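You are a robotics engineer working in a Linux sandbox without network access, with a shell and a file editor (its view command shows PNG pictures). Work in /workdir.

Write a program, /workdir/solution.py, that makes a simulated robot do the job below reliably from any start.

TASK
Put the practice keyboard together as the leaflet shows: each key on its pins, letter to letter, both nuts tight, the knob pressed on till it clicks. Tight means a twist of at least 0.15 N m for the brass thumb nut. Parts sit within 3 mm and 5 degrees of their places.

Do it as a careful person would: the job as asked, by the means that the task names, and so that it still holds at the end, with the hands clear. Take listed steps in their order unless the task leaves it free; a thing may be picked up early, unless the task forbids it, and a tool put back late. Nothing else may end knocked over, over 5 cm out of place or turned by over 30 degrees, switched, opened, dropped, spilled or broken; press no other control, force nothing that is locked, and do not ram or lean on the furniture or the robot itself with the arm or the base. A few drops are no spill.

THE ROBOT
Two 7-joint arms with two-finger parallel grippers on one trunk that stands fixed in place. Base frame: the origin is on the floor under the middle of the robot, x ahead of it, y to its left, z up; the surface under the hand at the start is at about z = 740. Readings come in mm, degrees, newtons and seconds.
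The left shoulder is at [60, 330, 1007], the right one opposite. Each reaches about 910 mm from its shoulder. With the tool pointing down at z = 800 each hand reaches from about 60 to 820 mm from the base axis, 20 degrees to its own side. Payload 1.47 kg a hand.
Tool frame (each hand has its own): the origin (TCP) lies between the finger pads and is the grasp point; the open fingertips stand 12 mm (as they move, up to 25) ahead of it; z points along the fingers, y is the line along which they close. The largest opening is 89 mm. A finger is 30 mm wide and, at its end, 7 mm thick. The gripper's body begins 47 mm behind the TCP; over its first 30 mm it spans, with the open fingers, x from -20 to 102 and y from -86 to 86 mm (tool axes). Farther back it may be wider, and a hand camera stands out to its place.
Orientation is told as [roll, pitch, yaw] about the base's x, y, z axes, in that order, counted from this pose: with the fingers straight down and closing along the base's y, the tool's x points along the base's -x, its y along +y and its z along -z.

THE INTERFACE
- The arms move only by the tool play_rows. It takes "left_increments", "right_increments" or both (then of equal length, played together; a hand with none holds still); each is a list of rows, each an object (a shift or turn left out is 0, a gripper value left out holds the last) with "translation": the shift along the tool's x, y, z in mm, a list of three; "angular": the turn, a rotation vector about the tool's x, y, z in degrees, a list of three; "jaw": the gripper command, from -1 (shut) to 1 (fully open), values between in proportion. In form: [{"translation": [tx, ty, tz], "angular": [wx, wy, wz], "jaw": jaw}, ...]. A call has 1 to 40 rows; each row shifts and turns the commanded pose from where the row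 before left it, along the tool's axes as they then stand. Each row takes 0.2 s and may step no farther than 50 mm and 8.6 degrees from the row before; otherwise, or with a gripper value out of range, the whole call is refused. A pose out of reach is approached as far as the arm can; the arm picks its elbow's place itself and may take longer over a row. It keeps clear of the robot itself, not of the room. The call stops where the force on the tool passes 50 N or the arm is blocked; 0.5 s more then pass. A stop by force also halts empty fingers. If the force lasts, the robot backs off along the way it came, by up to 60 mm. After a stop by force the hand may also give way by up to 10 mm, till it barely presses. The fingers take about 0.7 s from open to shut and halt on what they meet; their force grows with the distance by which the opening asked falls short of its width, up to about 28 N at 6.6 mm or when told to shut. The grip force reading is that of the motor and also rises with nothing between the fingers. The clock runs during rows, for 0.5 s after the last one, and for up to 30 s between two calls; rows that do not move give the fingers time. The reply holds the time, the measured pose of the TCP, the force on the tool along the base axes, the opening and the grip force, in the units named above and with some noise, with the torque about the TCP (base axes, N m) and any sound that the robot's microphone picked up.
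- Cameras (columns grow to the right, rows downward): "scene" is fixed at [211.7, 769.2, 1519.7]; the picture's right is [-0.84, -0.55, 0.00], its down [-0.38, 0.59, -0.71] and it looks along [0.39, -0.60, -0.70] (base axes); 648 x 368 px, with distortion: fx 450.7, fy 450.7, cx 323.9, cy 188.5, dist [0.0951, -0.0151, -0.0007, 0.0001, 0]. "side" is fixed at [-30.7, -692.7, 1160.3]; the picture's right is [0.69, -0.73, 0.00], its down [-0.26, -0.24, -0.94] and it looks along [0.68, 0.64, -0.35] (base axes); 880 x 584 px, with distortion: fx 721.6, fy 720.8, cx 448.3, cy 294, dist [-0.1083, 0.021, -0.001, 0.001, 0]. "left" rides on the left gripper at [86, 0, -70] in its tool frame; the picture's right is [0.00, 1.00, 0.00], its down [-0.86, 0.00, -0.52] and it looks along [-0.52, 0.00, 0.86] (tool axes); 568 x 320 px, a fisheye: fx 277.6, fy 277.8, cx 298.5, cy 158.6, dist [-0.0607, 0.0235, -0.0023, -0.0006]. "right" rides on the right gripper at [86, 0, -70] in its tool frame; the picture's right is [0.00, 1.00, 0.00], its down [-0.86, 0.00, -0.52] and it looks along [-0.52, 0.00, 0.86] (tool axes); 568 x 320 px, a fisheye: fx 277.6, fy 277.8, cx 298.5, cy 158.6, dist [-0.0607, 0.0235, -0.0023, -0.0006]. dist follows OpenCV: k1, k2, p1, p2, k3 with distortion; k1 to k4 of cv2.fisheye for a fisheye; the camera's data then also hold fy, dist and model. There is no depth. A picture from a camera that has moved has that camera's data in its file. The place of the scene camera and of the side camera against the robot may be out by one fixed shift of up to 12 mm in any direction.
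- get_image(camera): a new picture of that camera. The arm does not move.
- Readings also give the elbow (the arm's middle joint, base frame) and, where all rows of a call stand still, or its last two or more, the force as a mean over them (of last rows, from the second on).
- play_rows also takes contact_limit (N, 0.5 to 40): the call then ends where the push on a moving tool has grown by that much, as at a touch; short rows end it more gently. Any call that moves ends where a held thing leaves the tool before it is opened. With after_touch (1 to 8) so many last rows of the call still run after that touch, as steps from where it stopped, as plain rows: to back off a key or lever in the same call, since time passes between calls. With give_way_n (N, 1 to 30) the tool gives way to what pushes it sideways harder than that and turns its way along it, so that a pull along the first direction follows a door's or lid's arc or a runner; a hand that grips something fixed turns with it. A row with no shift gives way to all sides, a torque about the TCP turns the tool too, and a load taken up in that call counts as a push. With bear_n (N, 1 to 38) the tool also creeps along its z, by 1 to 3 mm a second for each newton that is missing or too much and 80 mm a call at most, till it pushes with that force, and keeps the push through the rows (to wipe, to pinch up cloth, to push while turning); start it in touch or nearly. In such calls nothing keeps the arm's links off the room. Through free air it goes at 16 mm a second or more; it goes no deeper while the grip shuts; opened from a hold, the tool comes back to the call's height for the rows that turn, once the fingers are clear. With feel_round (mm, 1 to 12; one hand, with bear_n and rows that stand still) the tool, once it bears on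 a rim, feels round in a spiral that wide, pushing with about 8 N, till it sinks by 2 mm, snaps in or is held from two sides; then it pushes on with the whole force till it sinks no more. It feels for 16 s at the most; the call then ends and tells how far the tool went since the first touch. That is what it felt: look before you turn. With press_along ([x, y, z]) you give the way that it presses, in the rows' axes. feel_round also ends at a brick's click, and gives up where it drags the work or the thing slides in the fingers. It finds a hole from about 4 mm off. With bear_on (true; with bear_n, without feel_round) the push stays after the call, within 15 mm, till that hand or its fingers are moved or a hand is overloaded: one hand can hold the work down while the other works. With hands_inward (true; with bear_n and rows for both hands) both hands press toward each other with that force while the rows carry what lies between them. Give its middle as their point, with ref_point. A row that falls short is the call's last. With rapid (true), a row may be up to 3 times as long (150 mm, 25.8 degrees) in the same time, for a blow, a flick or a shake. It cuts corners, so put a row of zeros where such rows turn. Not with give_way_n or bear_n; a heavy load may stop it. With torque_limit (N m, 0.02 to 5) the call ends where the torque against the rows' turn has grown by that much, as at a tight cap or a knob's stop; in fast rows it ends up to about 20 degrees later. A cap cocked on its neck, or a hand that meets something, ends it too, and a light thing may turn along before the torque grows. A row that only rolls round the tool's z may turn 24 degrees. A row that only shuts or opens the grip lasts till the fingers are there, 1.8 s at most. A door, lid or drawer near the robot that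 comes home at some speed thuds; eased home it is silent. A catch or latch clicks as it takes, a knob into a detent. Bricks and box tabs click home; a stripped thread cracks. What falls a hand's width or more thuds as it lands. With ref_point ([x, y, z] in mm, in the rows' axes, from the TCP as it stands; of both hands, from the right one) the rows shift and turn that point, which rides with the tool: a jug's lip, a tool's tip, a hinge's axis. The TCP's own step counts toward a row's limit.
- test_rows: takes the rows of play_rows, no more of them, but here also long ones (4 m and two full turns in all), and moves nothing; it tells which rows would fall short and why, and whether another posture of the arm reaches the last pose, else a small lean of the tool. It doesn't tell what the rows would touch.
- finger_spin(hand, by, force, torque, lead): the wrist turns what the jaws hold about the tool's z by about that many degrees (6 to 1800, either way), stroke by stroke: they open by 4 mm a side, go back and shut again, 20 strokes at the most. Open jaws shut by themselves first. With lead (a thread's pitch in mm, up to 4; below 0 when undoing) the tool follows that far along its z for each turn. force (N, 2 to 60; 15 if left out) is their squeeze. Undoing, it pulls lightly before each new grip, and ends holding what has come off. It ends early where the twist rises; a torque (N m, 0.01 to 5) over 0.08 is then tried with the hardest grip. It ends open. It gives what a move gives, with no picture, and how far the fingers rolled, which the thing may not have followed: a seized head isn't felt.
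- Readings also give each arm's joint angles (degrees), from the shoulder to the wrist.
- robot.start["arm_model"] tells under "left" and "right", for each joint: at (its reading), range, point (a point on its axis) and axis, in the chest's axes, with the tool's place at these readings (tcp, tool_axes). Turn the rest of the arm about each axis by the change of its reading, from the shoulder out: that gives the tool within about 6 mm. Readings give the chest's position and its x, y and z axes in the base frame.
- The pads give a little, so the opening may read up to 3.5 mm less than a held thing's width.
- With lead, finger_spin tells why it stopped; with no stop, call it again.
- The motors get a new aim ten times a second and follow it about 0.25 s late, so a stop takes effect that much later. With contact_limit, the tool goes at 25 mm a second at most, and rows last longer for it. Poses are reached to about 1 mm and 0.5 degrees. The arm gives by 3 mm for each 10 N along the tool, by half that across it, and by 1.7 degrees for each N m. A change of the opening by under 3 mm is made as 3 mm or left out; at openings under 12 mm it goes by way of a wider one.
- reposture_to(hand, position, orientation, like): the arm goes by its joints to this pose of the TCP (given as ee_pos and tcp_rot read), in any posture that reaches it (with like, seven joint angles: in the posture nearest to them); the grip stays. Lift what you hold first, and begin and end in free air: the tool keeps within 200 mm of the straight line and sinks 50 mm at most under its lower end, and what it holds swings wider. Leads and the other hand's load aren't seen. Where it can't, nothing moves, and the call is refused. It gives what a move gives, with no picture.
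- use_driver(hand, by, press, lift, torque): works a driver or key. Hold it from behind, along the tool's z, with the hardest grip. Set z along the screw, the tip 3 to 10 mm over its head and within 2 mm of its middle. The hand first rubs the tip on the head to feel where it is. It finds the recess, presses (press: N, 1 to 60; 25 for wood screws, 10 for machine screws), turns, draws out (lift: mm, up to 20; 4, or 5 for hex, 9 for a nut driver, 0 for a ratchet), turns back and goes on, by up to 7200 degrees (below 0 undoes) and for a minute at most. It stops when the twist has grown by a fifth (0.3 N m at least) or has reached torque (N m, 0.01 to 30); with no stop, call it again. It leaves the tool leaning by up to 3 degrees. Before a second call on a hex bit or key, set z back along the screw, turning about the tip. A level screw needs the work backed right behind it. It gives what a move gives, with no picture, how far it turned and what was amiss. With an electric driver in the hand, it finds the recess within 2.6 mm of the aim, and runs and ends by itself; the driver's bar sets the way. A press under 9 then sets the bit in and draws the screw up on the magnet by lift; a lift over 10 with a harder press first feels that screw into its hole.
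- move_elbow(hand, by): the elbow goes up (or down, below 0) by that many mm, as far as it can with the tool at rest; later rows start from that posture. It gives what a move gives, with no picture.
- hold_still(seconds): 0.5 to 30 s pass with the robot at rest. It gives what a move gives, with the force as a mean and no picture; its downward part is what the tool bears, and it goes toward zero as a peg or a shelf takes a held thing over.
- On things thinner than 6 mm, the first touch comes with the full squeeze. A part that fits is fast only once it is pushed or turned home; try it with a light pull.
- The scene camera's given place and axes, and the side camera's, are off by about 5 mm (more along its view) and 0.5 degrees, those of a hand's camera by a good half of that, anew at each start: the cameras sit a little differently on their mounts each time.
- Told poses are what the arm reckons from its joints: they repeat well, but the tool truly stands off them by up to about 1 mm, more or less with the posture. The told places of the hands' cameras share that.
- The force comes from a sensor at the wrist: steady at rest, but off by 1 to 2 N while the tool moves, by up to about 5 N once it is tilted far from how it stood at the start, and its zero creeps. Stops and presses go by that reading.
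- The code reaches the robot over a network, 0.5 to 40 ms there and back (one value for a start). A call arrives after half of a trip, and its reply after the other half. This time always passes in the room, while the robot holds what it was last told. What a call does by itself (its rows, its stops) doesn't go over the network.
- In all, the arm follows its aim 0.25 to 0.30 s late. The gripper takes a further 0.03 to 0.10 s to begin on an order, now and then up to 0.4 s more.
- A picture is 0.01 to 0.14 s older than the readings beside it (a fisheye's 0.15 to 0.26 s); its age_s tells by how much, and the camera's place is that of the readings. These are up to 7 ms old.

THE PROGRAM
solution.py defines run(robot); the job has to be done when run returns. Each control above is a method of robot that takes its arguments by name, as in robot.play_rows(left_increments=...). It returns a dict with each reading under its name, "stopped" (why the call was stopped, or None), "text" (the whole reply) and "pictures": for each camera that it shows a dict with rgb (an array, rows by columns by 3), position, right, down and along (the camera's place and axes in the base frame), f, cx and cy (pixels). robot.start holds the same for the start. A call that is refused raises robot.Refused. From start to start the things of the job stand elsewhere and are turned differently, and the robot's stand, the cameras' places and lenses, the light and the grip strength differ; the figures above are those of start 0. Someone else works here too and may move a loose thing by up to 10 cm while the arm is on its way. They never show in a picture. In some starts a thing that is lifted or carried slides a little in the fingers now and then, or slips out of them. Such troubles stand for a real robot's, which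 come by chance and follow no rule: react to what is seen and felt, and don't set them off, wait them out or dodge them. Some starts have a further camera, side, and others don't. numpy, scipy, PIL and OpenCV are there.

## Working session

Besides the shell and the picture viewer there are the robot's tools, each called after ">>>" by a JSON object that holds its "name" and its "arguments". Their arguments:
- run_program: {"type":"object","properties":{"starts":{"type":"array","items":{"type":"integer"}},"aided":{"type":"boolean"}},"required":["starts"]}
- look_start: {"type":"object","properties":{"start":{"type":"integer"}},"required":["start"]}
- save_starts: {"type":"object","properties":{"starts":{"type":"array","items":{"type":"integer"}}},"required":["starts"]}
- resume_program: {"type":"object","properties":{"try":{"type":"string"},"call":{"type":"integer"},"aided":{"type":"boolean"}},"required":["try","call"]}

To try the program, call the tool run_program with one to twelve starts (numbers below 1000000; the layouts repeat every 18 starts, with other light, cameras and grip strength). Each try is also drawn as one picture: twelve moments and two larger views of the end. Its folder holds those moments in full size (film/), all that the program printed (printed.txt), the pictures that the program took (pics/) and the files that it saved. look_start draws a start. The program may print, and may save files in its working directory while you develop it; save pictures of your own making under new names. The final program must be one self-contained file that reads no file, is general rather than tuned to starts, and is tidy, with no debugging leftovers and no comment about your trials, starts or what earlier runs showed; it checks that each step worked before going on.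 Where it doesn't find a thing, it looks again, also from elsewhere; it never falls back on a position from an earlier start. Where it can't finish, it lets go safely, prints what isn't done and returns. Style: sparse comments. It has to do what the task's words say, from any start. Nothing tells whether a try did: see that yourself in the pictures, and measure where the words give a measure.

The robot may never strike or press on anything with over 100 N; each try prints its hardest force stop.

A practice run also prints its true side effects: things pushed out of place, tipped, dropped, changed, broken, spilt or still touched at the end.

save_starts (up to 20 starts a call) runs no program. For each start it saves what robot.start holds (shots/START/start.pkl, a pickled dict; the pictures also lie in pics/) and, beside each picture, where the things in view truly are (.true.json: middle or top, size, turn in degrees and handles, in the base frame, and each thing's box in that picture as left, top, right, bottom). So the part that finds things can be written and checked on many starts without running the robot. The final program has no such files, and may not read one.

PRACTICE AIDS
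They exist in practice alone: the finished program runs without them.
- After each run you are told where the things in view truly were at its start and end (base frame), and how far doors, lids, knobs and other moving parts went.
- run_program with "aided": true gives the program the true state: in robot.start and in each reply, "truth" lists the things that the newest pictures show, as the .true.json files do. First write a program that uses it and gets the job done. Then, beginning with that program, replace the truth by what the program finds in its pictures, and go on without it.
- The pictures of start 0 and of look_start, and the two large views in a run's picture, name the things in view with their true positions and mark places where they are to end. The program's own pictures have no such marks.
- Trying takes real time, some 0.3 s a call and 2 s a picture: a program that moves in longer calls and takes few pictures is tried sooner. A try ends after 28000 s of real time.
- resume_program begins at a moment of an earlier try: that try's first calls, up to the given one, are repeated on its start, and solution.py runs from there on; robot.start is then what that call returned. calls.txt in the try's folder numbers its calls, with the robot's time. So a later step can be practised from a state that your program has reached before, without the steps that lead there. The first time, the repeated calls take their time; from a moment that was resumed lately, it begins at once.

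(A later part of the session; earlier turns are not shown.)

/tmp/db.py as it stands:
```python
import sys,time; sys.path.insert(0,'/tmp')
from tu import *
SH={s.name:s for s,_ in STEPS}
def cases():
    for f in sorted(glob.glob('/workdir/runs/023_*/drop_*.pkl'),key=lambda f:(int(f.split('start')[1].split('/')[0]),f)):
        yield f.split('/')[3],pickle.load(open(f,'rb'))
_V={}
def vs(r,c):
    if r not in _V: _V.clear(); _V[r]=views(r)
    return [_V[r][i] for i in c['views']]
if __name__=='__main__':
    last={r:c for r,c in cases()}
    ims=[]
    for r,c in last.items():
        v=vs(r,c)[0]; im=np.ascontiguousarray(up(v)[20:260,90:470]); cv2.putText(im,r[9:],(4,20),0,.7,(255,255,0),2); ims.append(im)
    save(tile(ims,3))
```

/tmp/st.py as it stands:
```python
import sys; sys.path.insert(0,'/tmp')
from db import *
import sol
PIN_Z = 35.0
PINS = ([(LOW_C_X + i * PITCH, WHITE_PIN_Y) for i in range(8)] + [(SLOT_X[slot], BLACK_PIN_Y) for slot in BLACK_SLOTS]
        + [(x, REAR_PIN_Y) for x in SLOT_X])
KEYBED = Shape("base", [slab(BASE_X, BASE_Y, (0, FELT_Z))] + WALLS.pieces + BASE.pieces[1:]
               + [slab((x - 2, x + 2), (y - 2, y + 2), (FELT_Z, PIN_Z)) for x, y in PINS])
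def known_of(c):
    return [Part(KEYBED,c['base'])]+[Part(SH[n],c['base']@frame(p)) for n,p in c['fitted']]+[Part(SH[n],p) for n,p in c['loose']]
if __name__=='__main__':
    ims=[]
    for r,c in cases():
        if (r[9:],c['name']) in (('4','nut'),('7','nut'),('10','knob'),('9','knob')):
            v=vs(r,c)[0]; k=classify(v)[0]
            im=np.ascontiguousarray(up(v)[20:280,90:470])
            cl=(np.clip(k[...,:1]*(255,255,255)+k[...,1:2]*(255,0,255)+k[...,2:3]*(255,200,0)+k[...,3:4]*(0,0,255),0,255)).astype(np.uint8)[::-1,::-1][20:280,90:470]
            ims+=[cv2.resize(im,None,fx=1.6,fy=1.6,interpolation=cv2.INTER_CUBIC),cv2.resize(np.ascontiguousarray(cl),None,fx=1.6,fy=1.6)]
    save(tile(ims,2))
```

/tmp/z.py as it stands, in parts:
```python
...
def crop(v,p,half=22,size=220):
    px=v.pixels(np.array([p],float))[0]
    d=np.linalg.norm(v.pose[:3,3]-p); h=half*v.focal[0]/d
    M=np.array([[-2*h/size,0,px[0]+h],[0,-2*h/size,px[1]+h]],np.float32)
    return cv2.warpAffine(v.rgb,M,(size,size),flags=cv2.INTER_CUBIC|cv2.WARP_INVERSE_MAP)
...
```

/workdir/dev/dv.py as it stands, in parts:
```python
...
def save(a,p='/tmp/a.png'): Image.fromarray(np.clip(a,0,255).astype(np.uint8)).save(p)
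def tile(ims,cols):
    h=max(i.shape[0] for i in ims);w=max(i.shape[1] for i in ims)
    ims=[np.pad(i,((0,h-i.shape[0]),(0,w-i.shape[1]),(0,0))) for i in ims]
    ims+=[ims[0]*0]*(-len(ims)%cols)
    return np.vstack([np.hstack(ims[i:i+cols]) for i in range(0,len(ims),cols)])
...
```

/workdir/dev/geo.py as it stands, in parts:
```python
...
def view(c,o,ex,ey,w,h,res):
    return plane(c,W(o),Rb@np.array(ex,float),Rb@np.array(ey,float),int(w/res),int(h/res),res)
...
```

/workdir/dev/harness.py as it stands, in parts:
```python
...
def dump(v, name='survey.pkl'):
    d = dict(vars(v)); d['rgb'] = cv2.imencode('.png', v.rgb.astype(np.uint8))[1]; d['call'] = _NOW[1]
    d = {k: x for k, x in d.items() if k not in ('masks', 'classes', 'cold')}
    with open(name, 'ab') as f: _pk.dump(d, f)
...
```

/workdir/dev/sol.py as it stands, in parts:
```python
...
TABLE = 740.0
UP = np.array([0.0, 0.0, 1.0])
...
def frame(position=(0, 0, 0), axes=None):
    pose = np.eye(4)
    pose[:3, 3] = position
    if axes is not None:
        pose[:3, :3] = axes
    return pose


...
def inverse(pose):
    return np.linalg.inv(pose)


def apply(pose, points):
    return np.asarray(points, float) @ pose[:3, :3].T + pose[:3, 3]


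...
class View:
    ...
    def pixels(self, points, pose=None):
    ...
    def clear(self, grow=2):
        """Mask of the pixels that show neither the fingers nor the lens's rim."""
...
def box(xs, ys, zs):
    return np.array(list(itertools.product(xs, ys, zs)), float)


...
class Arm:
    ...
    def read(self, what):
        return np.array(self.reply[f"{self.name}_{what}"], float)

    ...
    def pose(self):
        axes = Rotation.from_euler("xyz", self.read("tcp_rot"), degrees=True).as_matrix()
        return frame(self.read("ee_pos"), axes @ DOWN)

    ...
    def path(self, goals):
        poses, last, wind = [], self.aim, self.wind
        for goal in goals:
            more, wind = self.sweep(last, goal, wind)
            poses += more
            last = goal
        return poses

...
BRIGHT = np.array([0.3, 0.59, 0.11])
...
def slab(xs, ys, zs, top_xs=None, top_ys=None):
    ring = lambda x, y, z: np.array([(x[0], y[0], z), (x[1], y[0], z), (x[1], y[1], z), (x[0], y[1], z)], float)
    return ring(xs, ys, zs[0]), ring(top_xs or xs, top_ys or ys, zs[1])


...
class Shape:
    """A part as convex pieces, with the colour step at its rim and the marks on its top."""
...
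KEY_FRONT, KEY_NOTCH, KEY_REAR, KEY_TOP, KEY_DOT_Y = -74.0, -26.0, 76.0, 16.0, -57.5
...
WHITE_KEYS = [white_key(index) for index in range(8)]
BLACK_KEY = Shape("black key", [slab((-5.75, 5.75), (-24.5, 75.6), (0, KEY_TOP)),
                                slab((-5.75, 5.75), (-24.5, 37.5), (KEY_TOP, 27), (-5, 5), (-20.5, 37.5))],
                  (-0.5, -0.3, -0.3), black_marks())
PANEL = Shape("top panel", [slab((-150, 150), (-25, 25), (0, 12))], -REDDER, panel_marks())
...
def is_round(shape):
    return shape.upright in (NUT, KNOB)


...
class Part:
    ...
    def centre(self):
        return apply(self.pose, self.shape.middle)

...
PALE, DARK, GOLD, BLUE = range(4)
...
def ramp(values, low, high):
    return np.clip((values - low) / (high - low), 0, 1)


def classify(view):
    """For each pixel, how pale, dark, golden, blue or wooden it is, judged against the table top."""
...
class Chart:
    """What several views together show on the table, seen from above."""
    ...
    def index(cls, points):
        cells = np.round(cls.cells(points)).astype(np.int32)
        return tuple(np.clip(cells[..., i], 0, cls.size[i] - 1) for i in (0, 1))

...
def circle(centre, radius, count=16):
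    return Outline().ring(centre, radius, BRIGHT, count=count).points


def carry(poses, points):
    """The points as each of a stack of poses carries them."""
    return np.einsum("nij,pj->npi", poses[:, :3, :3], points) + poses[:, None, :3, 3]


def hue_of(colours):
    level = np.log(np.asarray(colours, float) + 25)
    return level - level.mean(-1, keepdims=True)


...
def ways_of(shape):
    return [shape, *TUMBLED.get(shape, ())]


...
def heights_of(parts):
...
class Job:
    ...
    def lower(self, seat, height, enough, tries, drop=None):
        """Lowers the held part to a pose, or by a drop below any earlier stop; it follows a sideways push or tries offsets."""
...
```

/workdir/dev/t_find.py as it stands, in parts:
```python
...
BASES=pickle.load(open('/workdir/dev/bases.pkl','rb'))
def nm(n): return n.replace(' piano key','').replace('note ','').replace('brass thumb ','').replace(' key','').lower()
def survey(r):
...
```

View /tmp/a.png

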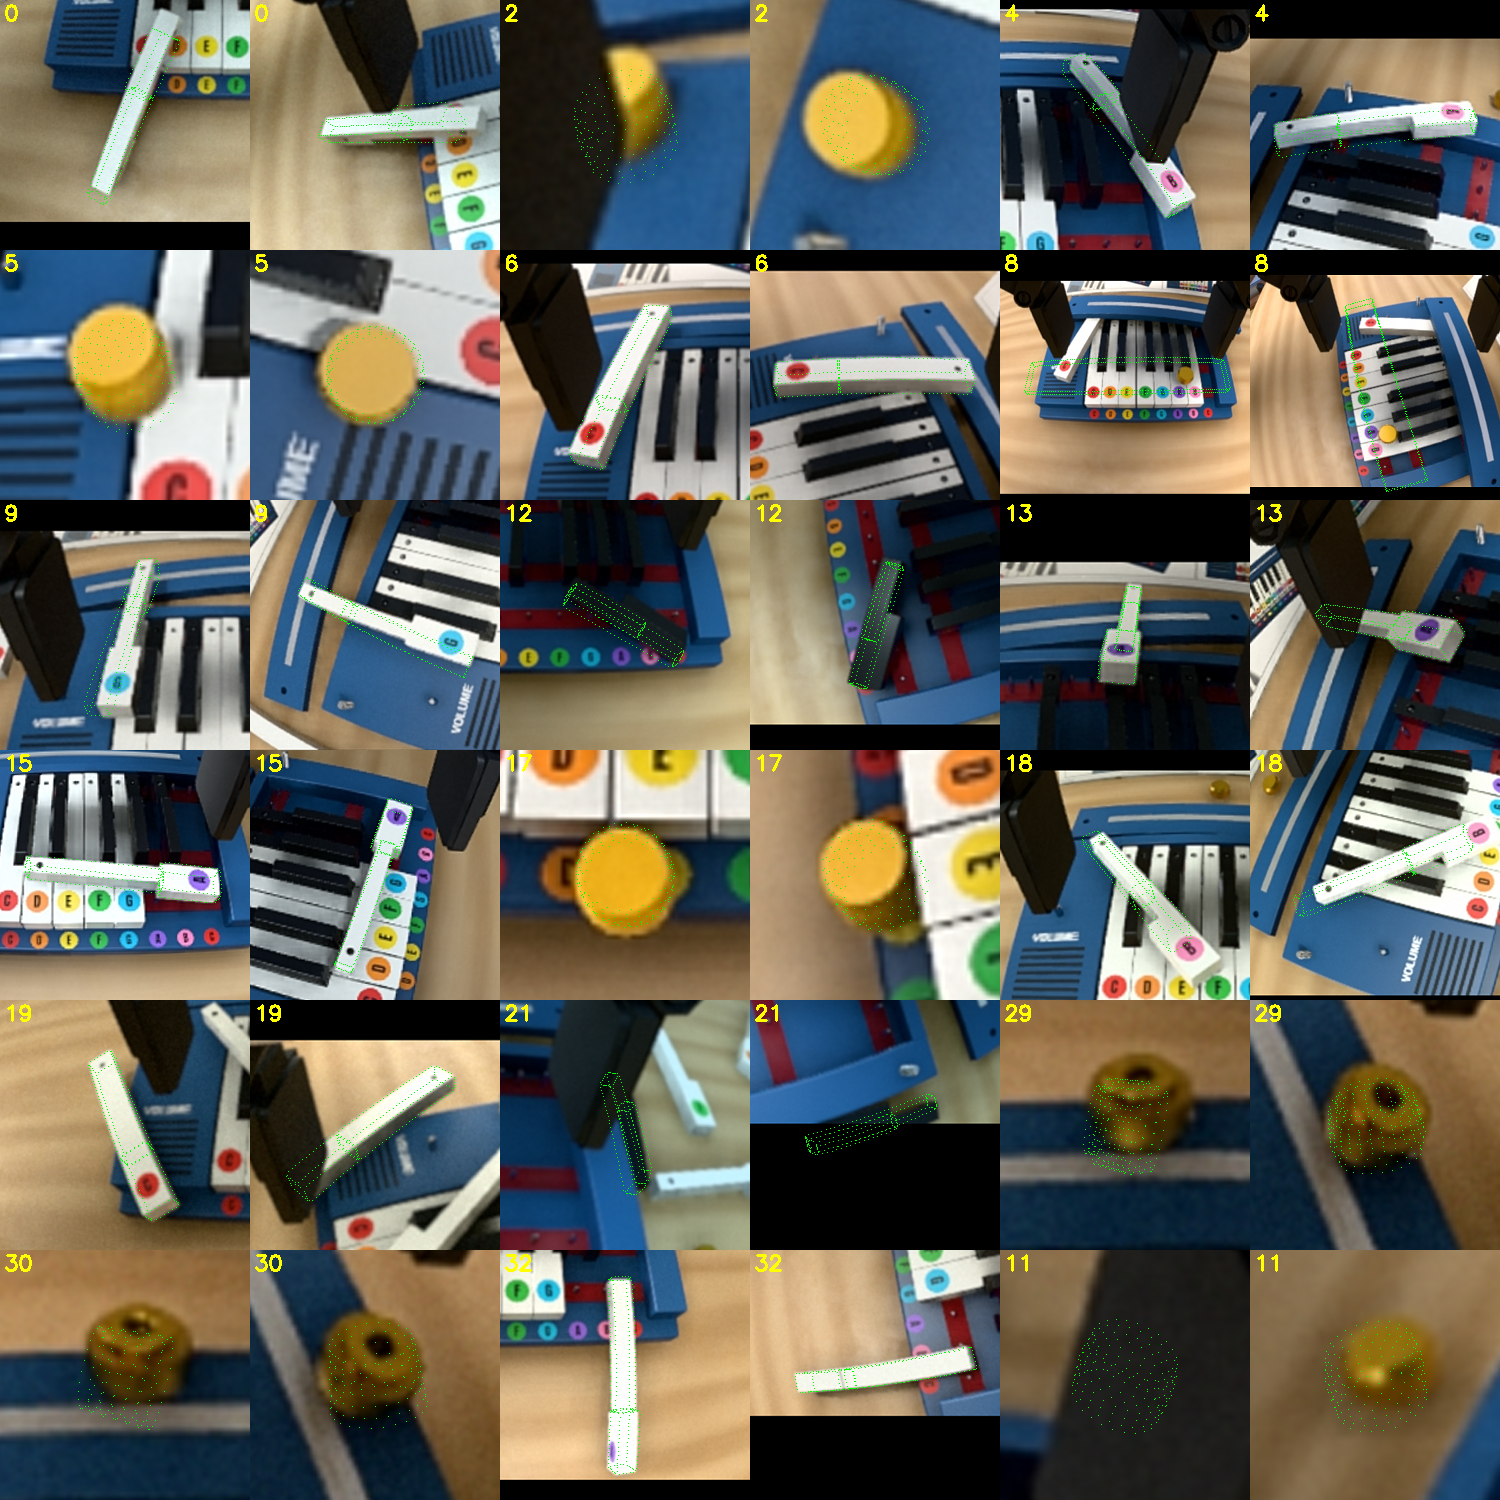

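```bash
cd /workdir/dev; cat > /tmp/st2.py <<'E'
import sys; sys.path.insert(0,'/tmp')
from st import *
STRIPE = Shape("stripe", [slab((-110, 110), (-4, 4), (8, 12))])

def colour_of(shape):
    return GOLD if is_round(shape) else DARK if shape.upright is BLACK_KEY else BLUE if shape in (PANEL, KEYBED) else PALE

def evidence(view, shape, known):
    """For each pixel: 1 where it has the part's colour and no known part accounts for that, below 0 where it has another."""
    classes, wood = classify(view)
    kind = colour_of(shape)
    share = classes[..., PALE if shape is PANEL else kind]
    if kind == DARK:
        soft = cv2.GaussianBlur(view.rgb, (0, 0), 0.8)
        light = soft @ BRIGHT
        share = ramp(np.ptp(hue_of(soft), axis=-1), 0.45, 0.25) * ramp(light / np.median(light[wood > 0.6]), 0.5, 0.35)
    fresh = np.ones(share.shape, np.uint8)
    for part in known:
        for piece in part.shape.pieces * (colour_of(part.shape) == kind != BLUE):
            corners = view.pixels(apply(part.pose, np.vstack(piece)))
            cv2.fillConvexPoly(fresh, cv2.convexHull(np.round(corners).astype(np.int32)), 0)
    fresh = cv2.erode(fresh, np.ones((5, 5), np.uint8))
    return np.where(view.clear(), share * fresh - 0.7 * (1 - share), np.nan).astype(np.float32)

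def probes(shape, count):
    """Points just under a part's top, clear of its dot, and points just beside that top."""
    points = np.random.default_rng(0).uniform(shape.low - (7, 7, 0), shape.high + (7, 7, 0), (300 * count, 3))
    depth, above = (-np.min([(each @ faces[:, :3].T + faces[:, 3]).max(1) for faces in shape.faces], 0) for each in (points, points + 2 * UP))
    dot = (np.hypot(points[:, 0], points[:, 1] - KEY_DOT_Y) < 9.5) * (shape in WHITE_KEYS)
    return points[(depth > 0.3) & (above < 0) & ~dot][:count], points[(np.abs(depth + 4) < 1.5) & (points[:, 2] > 0.7 * shape.high[2])][:count]

def resting(heights, shape, places):
    """The poses in which a part would come to rest at these places: x, y, yaw, and more height and tilt."""
    poses = np.tile(np.eye(4), (len(places), 1, 1))
    poses[:, :3, :3] = Rotation.from_euler("z", places[:, 2:3], degrees=True).as_matrix()
    poses[:, :2, 3] = places[:, :2]
    axis, half = int(shape is not PANEL), shape.high - shape.middle
    points = box(*(np.linspace(-1, 1, 25) * half[i] if i == axis else (-0.6 * half[i], 0.6 * half[i]) for i in (0, 1)), (0,))
    ground = heights[Chart.index(carry(poses, points))]
    slopes = np.linspace(-0.5, 0.5, 21, dtype=np.float32) * (not is_round(shape))
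    lifts = np.array([(ground - slope * points[:, axis].astype(np.float32)).max(1) + 2 * abs(slope) for slope in slopes])
    tilts = np.arcsin(slopes[lifts.argmin(0)]) + np.radians(places[:, 4])
    poses[:, :3, :3] = poses[:, :3, :3] @ Rotation.from_rotvec(tilts[:, None] * np.cross(np.eye(3)[axis], UP)).as_matrix()
    poses[:, 2, 3] = TABLE + lifts.min(0) + places[:, 3] + shape.middle[2]
    return poses @ frame(-shape.middle)

def find_stray(views, shape, centre, reach, known):
    heights, images = heights_of(known), [evidence(view, shape, known) for view in views]
    rng = np.random.default_rng(0)
    def best(way, places, count):
        poses = resting(heights, way, places)
        inside, beside = (np.array([cv2.remap(image, view.pixels(carry(poses, points)).astype(np.float32), None, cv2.INTER_LINEAR, borderValue=np.nan) for view, image in zip(views, images)])
                          for points in probes(STRIPE if way is PANEL else way, count))
        merits = ((np.nansum(inside, 0) / np.maximum(np.isfinite(inside).sum(0), 2)).mean(1)
                  - 1.3 * np.fmax(np.fmin.reduce(beside), 0).mean(1) - 0.0007 * (places[:, 3:] ** 2).sum(1))
        order = np.argsort(-merits)[:40]
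        return places[order], Part(way, poses[order[0]], merits[order[0]])
    rough = np.vstack([best(shape, rng.uniform(-1, 1, (20000, 5)) * (reach, reach, 180, 0, 0) + (*centre[:2], 0, 0, 0), 16)[0] for _ in range(5)])
    found = []
    for way in ways_of(shape):
        places = np.vstack([rough, rough + (0, 0, 180, 0, 0)])
        for spread in (5, 4, 3, 2, 1.5, 1):
            places, part = best(way, np.resize(places, (1200, 5)) + rng.normal(0, spread, (1200, 5)) * (1, 1, 0.6, 0.4, 0.4), 120)
        found.append(part)
    return found

def ov(v,p):
    c=p.centre; half=30 if is_round(p.shape) else 170 if p.shape is PANEL else 95
    size=250; px=v.pixels(np.array([c],float))[0]; h=half*v.focal[0]/np.linalg.norm(v.pose[:3,3]-c)
    a=np.ascontiguousarray(crop(v,c,half,size))
    for q in v.pixels(apply(p.pose,p.shape.edges.points)):
        a[tuple(np.clip(np.round((px+h-q)*size/2/h).astype(int),0,size-1)[::-1])]=(0,255,0)
    return a
if __name__=='__main__':
    np.set_printoptions(precision=1,suppress=True,linewidth=200)
    ims=[]; out=[]; prev={}
    for n,(r,c) in enumerate(cases()):
        if int(r[9:])%2!=int(sys.argv[1]): continue
        V=vs(r,c); t=time.time(); K=known_of(c)+prev.get(r,[]); F=find_stray(V,SH[c['name']],c['base'][:2,3],190,K); p=max(F,key=merit_of)
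        neg=max(find_stray(V,SH[c['name']],c['base'][:2,3],190,K+[p]),key=merit_of).merit if p.shape is not PANEL else 0
        if p.merit>.2: prev.setdefault(r,[]).append(p)
        T=[x for x in c['truth'] or [] if x['name'].lower().replace('note ','').replace(' piano key','').replace('brass thumb ','')==c['name'].lower().replace(' key','')]
        T=min(T,key=lambda x:math.dist(x['centre'],p.centre),default=None)
        print(n,r[9:],c['name'],[f'{q.shape.angle}:{q.merit:.2f}' for q in F],f'neg {neg:.2f}',apply(inverse(c['base']),p.centre),'|',T and (apply(inverse(p.pose),T['centre'])-p.shape.middle,T['tilt']),round(time.time()-t,1),flush=True)
        out.append((n,[ov(v,p) for v in V[::2]]))
    pickle.dump(out,open(f'/tmp/so{sys.argv[1]}.pkl','wb'))
E
export OMP_NUM_THREADS=1 OPENBLAS_NUM_THREADS=1; (python3 /tmp/st2.py 0 > /tmp/o0 2>&1 & python3 /tmp/st2.py 1 > /tmp/o1 2>&1; wait); cat /tmp/o0 /tmp/o1 | sort -n
```

```text
0 0 B ['0:0.71', '90:0.47', '180:0.73', '-90:0.52'] neg 0.35 [ -62.5 -111.1   38.8] | (array([-6.9,  1.1, -8.8]), 84) 30.2
1 0 high C ['0:0.32', '90:0.28', '180:0.29', '-90:0.29'] neg 0.29 [ 42.9 -16.2  56.3] | (array([ 2.2, -1.1,  0.6]), 0) 34.4
2 0 knob ['0:0.32', '90:0.25', '180:0.31'] neg -0.35 [-106.2   64.7   41.7] | None 27.9
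3 1 A ['0:0.97', '90:0.68', '180:1.00', '-90:0.75'] neg 0.23 [-116.6 -120.8    7.8] | (array([-0.6,  1.1,  0.2]), 180) 31.4
4 1 B ['0:0.84', '90:0.40', '180:0.76', '-90:0.44'] neg 0.19 [90.1 31.1 61.5] | (array([ 11. ,  -5.2, -14. ]), 0) 32.9
5 1 knob ['0:0.09', '90:0.02', '180:0.07'] neg -0.08 [-76.  -27.2  40.1] | None 29.1
6 2 high C ['0:0.94', '90:0.54', '180:0.86', '-90:0.54'] neg 0.47 [-85.1  44.6  49.8] | (array([ 1.9, -2.6, -2.8]), 0) 32.8
7 2 nut ['0:0.88', '90:0.84', '180:0.92'] neg 0.04 [ 65.7 -36.3  46. ] | (array([-0.8, -3.2,  0. ]), 0) 26.3
8 2 top panel ['0:0.88'] neg 0.00 [20.5 80.4 63.7] | (array([ 7.8, -2.2, -0.7]), 1) 6.6
9 3 G ['0:0.67', '90:0.55', '180:0.61', '-90:0.52'] neg 0.34 [-67.8  61.   46.8] | (array([ 0.4, -1.9,  0.2]), 0) 34.0
10 3 A ['0:0.96', '90:0.65', '180:0.96', '-90:0.69'] neg 0.35 [  53.5 -103.4   27.2] | (array([-0.4,  0.3, -1.3]), 102) 30.9
11 3 knob ['0:-0.05', '90:-0.07', '180:-0.08'] neg -0.16 [154.9 125.6  20.1] | None 15.0
12 4 black key ['0:0.58', '90:0.82', '180:0.52', '-90:0.72'] neg -0.07 [ 62.2 -56.6  35.4] | (array([ 1.5, -1.1,  0.9]), 79) 18.0
13 4 A ['0:0.99', '90:0.61', '180:0.96', '-90:0.64'] neg 0.58 [ 30.6 117.   40.3] | (array([-0.5, -0.5, -0.5]), 16) 17.8
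14 4 nut ['0:-0.29', '90:-0.31', '180:-0.31'] neg -0.35 [105.  191.2  17. ] | (array([ -61.5, -397. ,  -14.2]), 0) 15.2
15 5 A ['0:0.53', '90:0.28', '180:0.51', '-90:0.26'] neg 0.26 [ 30.1 -43.   46.4] | (array([ 1.2,  1.4, -0.4]), 0) 18.6
16 5 B ['0:0.95', '90:0.50', '180:0.72', '-90:0.55'] neg 0.42 [-107.3   73.6   46.3] | (array([ 2.2, -0.3,  0.7]), 0) 19.1
17 5 knob ['0:0.71', '90:0.69', '180:0.65'] neg 0.00 [-20.3 -86.1  29.9] | None 15.5
18 6 B ['0:0.26', '90:0.31', '180:0.31', '-90:0.34'] neg 0.31 [-51.4  17.1  59.8] | (array([ -2.2, -15.5,  -2.6]), 0) 17.5
19 6 high C ['0:0.99', '90:0.74', '180:0.90', '-90:0.75'] neg 0.35 [-142.7  -31.5   47.3] | (array([-0.9, -1.7, -0.3]), 0) 17.8
20 6 knob ['0:0.98', '90:0.92', '180:0.95'] neg -0.15 [132.  -34.9  45.3] | None 15.1
21 7 black key ['0:0.03', '90:-0.05', '180:-0.01', '-90:-0.05'] neg -0.03 [170.5  42.1  10.8] | (array([ 0.1,  4.5, -4.9]), 90) 18.7
22 7 low C ['0:0.99', '90:0.53', '180:0.74', '-90:0.53'] neg 0.41 [-52.8  40.6  45.3] | (array([-0.8, -1.8, -1.1]), 9) 18.0
23 7 black key ['0:0.53', '90:0.05', '180:0.42', '-90:0.06'] neg -0.01 [ 135.4 -170.7   11.3] | (array([-1.3, -0.6,  1.6]), 0) 20.5
24 7 nut ['0:0.88', '90:0.83', '180:0.90'] neg -0.19 [ 8.   8.8 26.7] | (array([-0.5, -0.4,  1.3]), 180) 15.8
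25 8 nut ['0:-0.35', '90:-0.35', '180:-0.35'] neg -0.35 [-154.4  174.1    9.2] | (array([218.6, 384. ,  -1.1]), 180) 15.3
26 8 knob ['0:0.98', '90:0.91', '180:0.93'] neg 0.03 [20.  79.7 58. ] | None 15.6
27 8 nut ['0:-0.01', '90:0.00', '180:0.03'] neg -0.14 [-42.7 -85.4  25.7] | (array([-1.5, -0.4,  2.3]), 0) 15.8
28 9 top panel ['0:0.71'] neg 0.00 [-46.3 -65.3  43.3] | (array([-145.2,   20.2,  -30.6]), 4) 5.2
29 9 nut ['0:0.50', '90:0.54', '180:0.43'] neg 0.13 [18.2 86.7 59.3] | (array([ 7.1, -3.1, 11.7]), 176) 15.8
30 9 knob ['0:0.54', '90:0.41', '180:0.49'] neg 0.06 [-98.6 -12.8  41.7] | None 15.3
31 10 A ['0:0.89', '90:0.52', '180:0.89', '-90:0.57'] neg 0.36 [  87.8 -106.8   34.8] | (array([  4.6, -10.8, -11.6]), 90) 17.9
32 10 B ['0:0.71', '90:0.44', '180:0.59', '-90:0.43'] neg 0.39 [-121.4   -0.7   49.8] | (array([ 5.4, -3.4,  9.3]), 11) 17.5
33 10 knob ['0:0.99', '90:0.93', '180:0.95'] neg -0.08 [91.  17.7 28.9] | None 15.5
34 11 top panel ['0:0.97'] neg 0.00 [ 9.8 29.9 56.5] | (array([ 1.1, -0.3, -1.5]), 0) 4.7
35 11 nut ['0:0.90', '90:0.86', '180:0.90'] neg -0.19 [139.  -47.4  46.1] | (array([-0.5,  0.5,  0.9]), 0) 16.3
36 11 knob ['0:0.18', '90:0.16', '180:0.13'] neg -0.22 [-100.2  -43.5   47. ] | None 14.5
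```

```bash
cd /workdir/dev; python3 - <<'E'
import re
s=open('/tmp/st2.py').read()
a=s.index('def probes'); b=s.index('def resting')
s=s[:a]+'''def probes(shape):
    """Points just under a part's top, clear of its dot, and points just beside that top."""
    depth = lambda points: -np.min([(points @ faces[:, :3].T + faces[:, 3]).max(1) for faces in shape.faces], 0)
    points = np.random.default_rng(0).uniform(shape.low, shape.high, (20000, 3))
    top = points[(depth(points) > 0.3) & (depth(points + 2 * UP) < 0)]
    beside = (top[:, None] + circle((0, 0, 0), 6, 4)).reshape(-1, 3)
    dot = (np.hypot(top[:, 0], top[:, 1] - KEY_DOT_Y) < 9.5) * (shape in WHITE_KEYS)
    return top[~dot], beside[depth(beside) < -2.5]

'''+s[b:]
s=s.replace("for points in probes(STRIPE if way is PANEL else way, count))","for points in marks[way])").replace("carry(poses, points)).astype(np.float32), None","carry(poses, points[:count])).astype(np.float32), None")
s=s.replace("    rng = np.random.default_rng(0)\n    def best","    rng, marks = np.random.default_rng(0), {way: probes(STRIPE if way is PANEL else way) for way in ways_of(shape)}\n    def best")
s=s.replace("    for part in known:\n        for piece in part.shape.pieces *","    for part in known + [Part(STRIPE, part.pose) for part in known if part.shape is PANEL]:\n        for piece in part.shape.pieces *")
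s=s.replace("""                corners = view""","""XX""")
s=s.replace("""            corners = view.pixels(apply(part.pose, np.vstack(piece)))
            cv2.fillConvexPoly(fresh, cv2.convexHull(np.round(corners).astype(np.int32)), 0)""","""            corners = np.vstack(piece)
            corners = view.pixels(apply(part.pose, (corners[:, None] + corners).reshape(-1, 3) / 2))
            cv2.fillConvexPoly(fresh, cv2.convexHull(np.round(corners).astype(np.int32)), 0)""")
open('/tmp/st2.py','w').write(s)
E
export OMP_NUM_THREADS=1 OPENBLAS_NUM_THREADS=1; (python3 /tmp/st2.py 0 > /tmp/o0 2>&1 & python3 /tmp/st2.py 1 > /tmp/o1 2>&1; wait); cat /tmp/o0 /tmp/o1 | sort -n
```

```text
0 0 B ['0:0.72', '90:0.80', '180:0.75', '-90:0.83'] neg -0.04 [ -73.4 -124.    32.6] | (array([  3.2, -18.9,  -8.4]), 84) 25.9
1 0 high C ['0:0.28', '90:0.24', '180:0.27', '-90:0.24'] neg -0.08 [ 45.7 -16.4  57.4] | (array([-0.1,  0.6, -0.4]), 0) 24.7
2 0 knob ['0:0.33', '90:0.27', '180:0.32'] neg -0.35 [-106.    64.4   42.2] | None 20.6
3 1 A ['0:0.98', '90:0.90', '180:0.99', '-90:0.90'] neg -0.03 [-115.9 -120.5    8. ] | (array([-1.1,  1.7, -0. ]), 180) 25.3
4 1 B ['0:0.78', '90:0.64', '180:0.69', '-90:0.87'] neg -0.02 [101.5  32.1  53.6] | (array([ 0.3,  1.3, -6.5]), 0) 21.9
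5 1 knob ['0:0.07', '90:0.03', '180:0.07'] neg -0.09 [-75.6 -26.5  40.7] | None 24.4
6 2 high C ['0:0.90', '90:0.66', '180:0.81', '-90:0.66'] neg 0.65 [-85.5  42.9  48.7] | (array([ 1.8, -0.8, -1.7]), 0) 25.9
7 2 nut ['0:0.88', '90:0.90', '180:0.92'] neg 0.06 [ 66.4 -36.3  44.9] | (array([-2.2,  1.8,  1.2]), 0) 24.3
8 2 top panel ['0:0.92'] neg 0.00 [25.3 78.9 65.6] | (array([-2.8,  1. , -2.7]), 1) 8.0
9 3 G ['0:0.51', '90:0.49', '180:0.41', '-90:0.50'] neg 0.15 [-68.4  61.   46.5] | (array([ 1. , -1.8,  0.5]), 0) 21.0
10 3 A ['0:0.96', '90:0.93', '180:0.95', '-90:0.93'] neg 0.24 [  52.2 -100.3   24.4] | (array([2.8, 0. , 1.7]), 102) 20.2
11 3 knob ['0:-0.05', '90:-0.06', '180:-0.06'] neg -0.18 [153.7 125.5  21.6] | None 17.9
12 4 black key ['0:0.66', '90:0.75', '180:0.64', '-90:0.69'] neg -0.10 [ 63.9 -55.9  29.7] | (array([0. , 0.3, 6.3]), 79) 19.5
13 4 A ['0:0.86', '90:0.72', '180:0.85', '-90:0.77'] neg 0.53 [ 30.8 116.1  39.9] | (array([-0.9,  0.2,  0.1]), 16) 19.0
14 4 nut ['0:-0.31', '90:-0.35', '180:-0.28'] neg -0.35 [106.  192.5  14.7] | (array([ 291.2, -275.4,  -23.1]), 0) 16.3
15 5 A ['0:0.57', '90:0.42', '180:0.58', '-90:0.43'] neg 0.53 [ 31.2 -39.9  46.2] | (array([-2. ,  2.1, -0.2]), 0) 25.7
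16 5 B ['0:0.93', '90:0.87', '180:0.70', '-90:0.89'] neg 0.54 [-107.3   74.    46.8] | (array([ 2. , -0.7,  0.2]), 0) 29.0
17 5 knob ['0:0.68', '90:0.69', '180:0.66'] neg -0.01 [-20.3 -85.6  30.6] | None 22.5
18 6 B ['0:0.26', '90:0.33', '180:0.30', '-90:0.31'] neg -0.03 [-54.8  21.1  58.4] | (array([ -1.4, -20.4,  -3.7]), 0) 18.2
19 6 high C ['0:0.97', '90:0.81', '180:0.92', '-90:0.82'] neg -0.10 [-142.   -33.1   47. ] | (array([-0.6,  0.2,  0. ]), 0) 28.7
20 6 knob ['0:0.96', '90:0.93', '180:0.96'] neg -0.12 [131.9 -35.3  43.3] | None 25.0
21 7 black key ['0:0.15', '90:-0.07', '180:-0.04', '-90:-0.08'] neg -0.06 [171.9  42.8   8.4] | (array([-1.1,  3.8, -2.3]), 90) 29.4
22 7 low C ['0:0.97', '90:0.86', '180:0.76', '-90:0.83'] neg 0.21 [-51.6  39.1  46.2] | (array([-1. , -0.1, -2.2]), 9) 27.7
23 7 black key ['0:0.55', '90:0.03', '180:0.49', '-90:0.06'] neg 0.12 [ 135.9 -170.2   11.7] | (array([-1.6,  0. ,  1.3]), 0) 18.8
24 7 nut ['0:0.86', '90:0.88', '180:0.93'] neg -0.19 [ 8.   8.1 27.4] | (array([-0.2, -0.4,  0.6]), 180) 15.8
25 8 nut ['0:-0.35', '90:-0.35', '180:-0.35'] neg -0.35 [-164.8  167.5    8. ] | (array([ 329.2, -303.3,    0. ]), 180) 18.6
26 8 knob ['0:0.98', '90:0.92', '180:0.93'] neg 0.01 [20.2 79.9 57.6] | None 16.7
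27 8 nut ['0:-0.03', '90:-0.00', '180:0.01'] neg -0.12 [-43.3 -86.   26.9] | (array([ 2. , -0.3,  1.1]), 0) 22.9
28 9 top panel ['0:0.73'] neg 0.00 [-49.6 -70.7  40.1] | (array([-152.8,   23. ,  -23.6]), 4) 7.0
29 9 nut ['0:0.51', '90:0.61', '180:0.46'] neg 0.09 [20.2 85.5 59.3] | (array([ 3.6, -4.3, 11.7]), 176) 20.7
30 9 knob ['0:0.53', '90:0.44', '180:0.50'] neg 0.03 [-98.  -13.   40.8] | None 22.3
31 10 A ['0:0.92', '90:0.93', '180:0.95', '-90:0.92'] neg -0.01 [  88.3 -107.4   31.8] | (array([ 4.1, -9.4, -8.9]), 90) 23.7
32 10 B ['0:0.73', '90:0.68', '180:0.62', '-90:0.63'] neg 0.19 [-120.9   -1.9   47.8] | (array([ 5.9, -2.1, 11.3]), 11) 25.0
33 10 knob ['0:0.97', '90:0.93', '180:0.94'] neg -0.11 [91.  17.4 28.9] | None 18.0
34 11 top panel ['0:0.97'] neg 0.00 [ 7.8 30.3 56.8] | (array([ 0.9, -0.1, -1.8]), 0) 7.3
35 11 nut ['0:0.92', '90:0.87', '180:0.93'] neg -0.18 [139.4 -47.3  46.1] | (array([ 0.5, -0.9,  0.9]), 0) 21.5
36 11 knob ['0:0.17', '90:0.15', '180:0.14'] neg -0.24 [-98.5 -46.   48.9] | None 23.9
```

```bash
cd /workdir/dev; cat > /tmp/st3.py <<'E'
import sys; sys.path.insert(0,'/tmp')
from st2 import *
ims=[]
C=list(cases())
for n,neg in ((6,1),(13,1),(15,1),(5,0),(36,0),(28,0)):
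    r,c=C[n]; V=vs(r,c); K=known_of(c); sh=SH[c['name']]
    p=max(find_stray(V,sh,c['base'][:2,3],190,K),key=merit_of)
    if neg: K=K+[p]; p=max(find_stray(V,sh,c['base'][:2,3],190,K),key=merit_of)
    print(n,p.merit,apply(inverse(c['base']),p.centre))
    for v in V[1:3]:
        e=evidence(v,sh,K); a=np.ascontiguousarray(v.rgb.astype(np.uint8)); b=np.dstack([np.nan_to_num((e+.7)/1.7*255,nan=60)]*3).astype(np.uint8)
        for q in v.pixels(apply(p.pose,p.shape.edges.points)).round().astype(int):
            if 0<=q[0]<568 and 0<=q[1]<320: a[q[1],q[0]]=(0,255,0)
        ims+=[a[::-1,::-1][:290,80:470],b[::-1,::-1][:290,80:470]]
save(tile(ims,4))
E
python3 /tmp/st3.py
```

```text
6 0.649896508641066 [ 87.89 192.82  16.51]
13 0.5251421751162478 [-40.23 192.29  37.61]
15 0.5282431746109294 [-72.56 197.1   20.46]
5 0.07115927935175818 [-75.65 -26.55  40.66]
36 0.880475100591168 [138.87 -46.86  44.84]
28 0.7320704690600897 [-49.61 -70.65  40.05]
```

View /tmp/a.png

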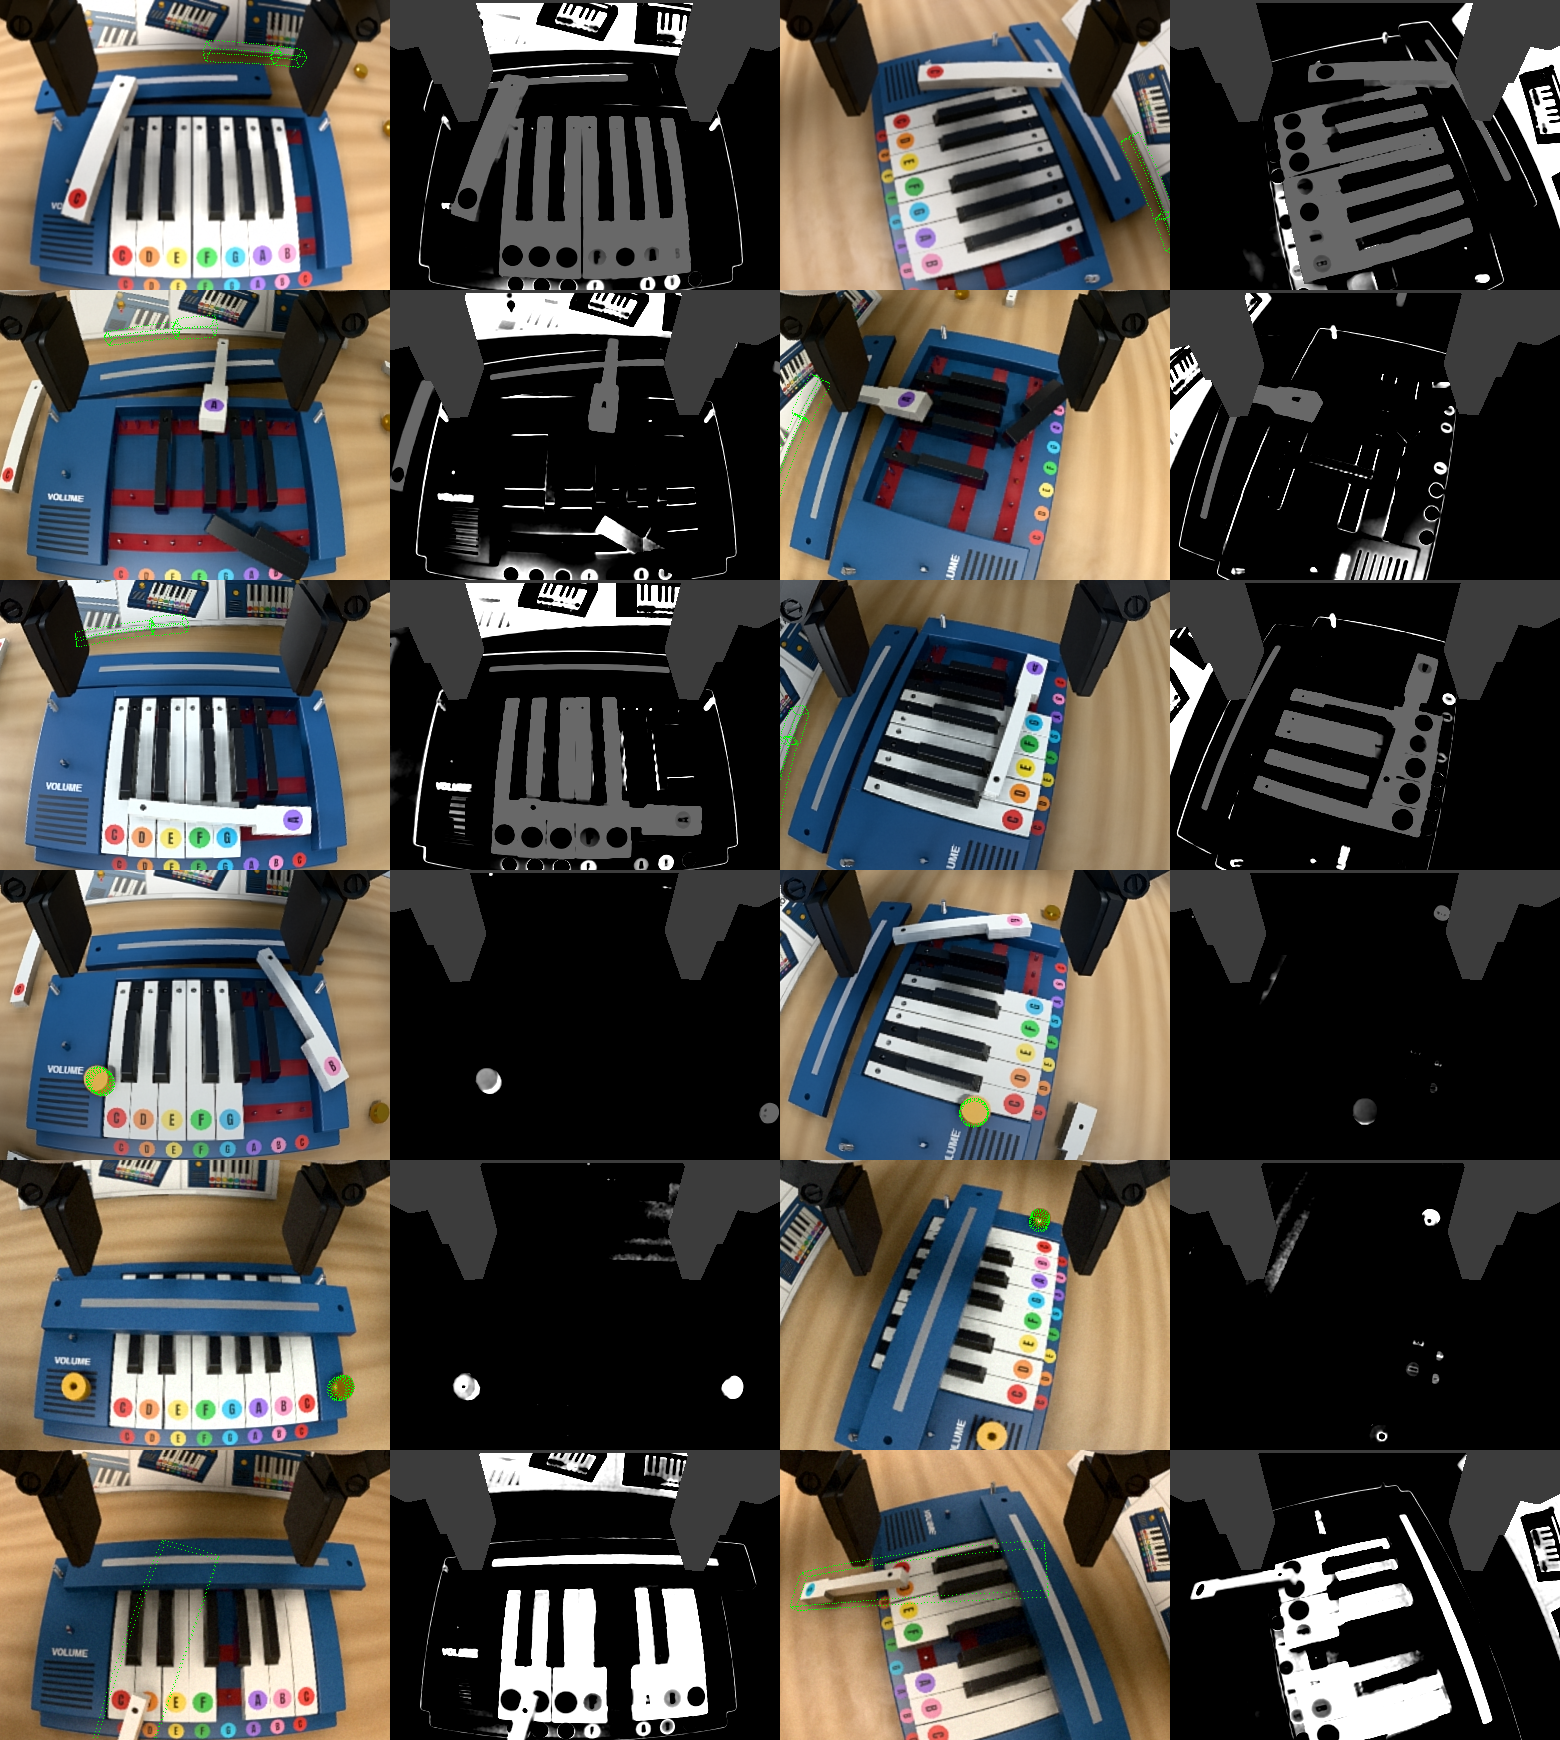

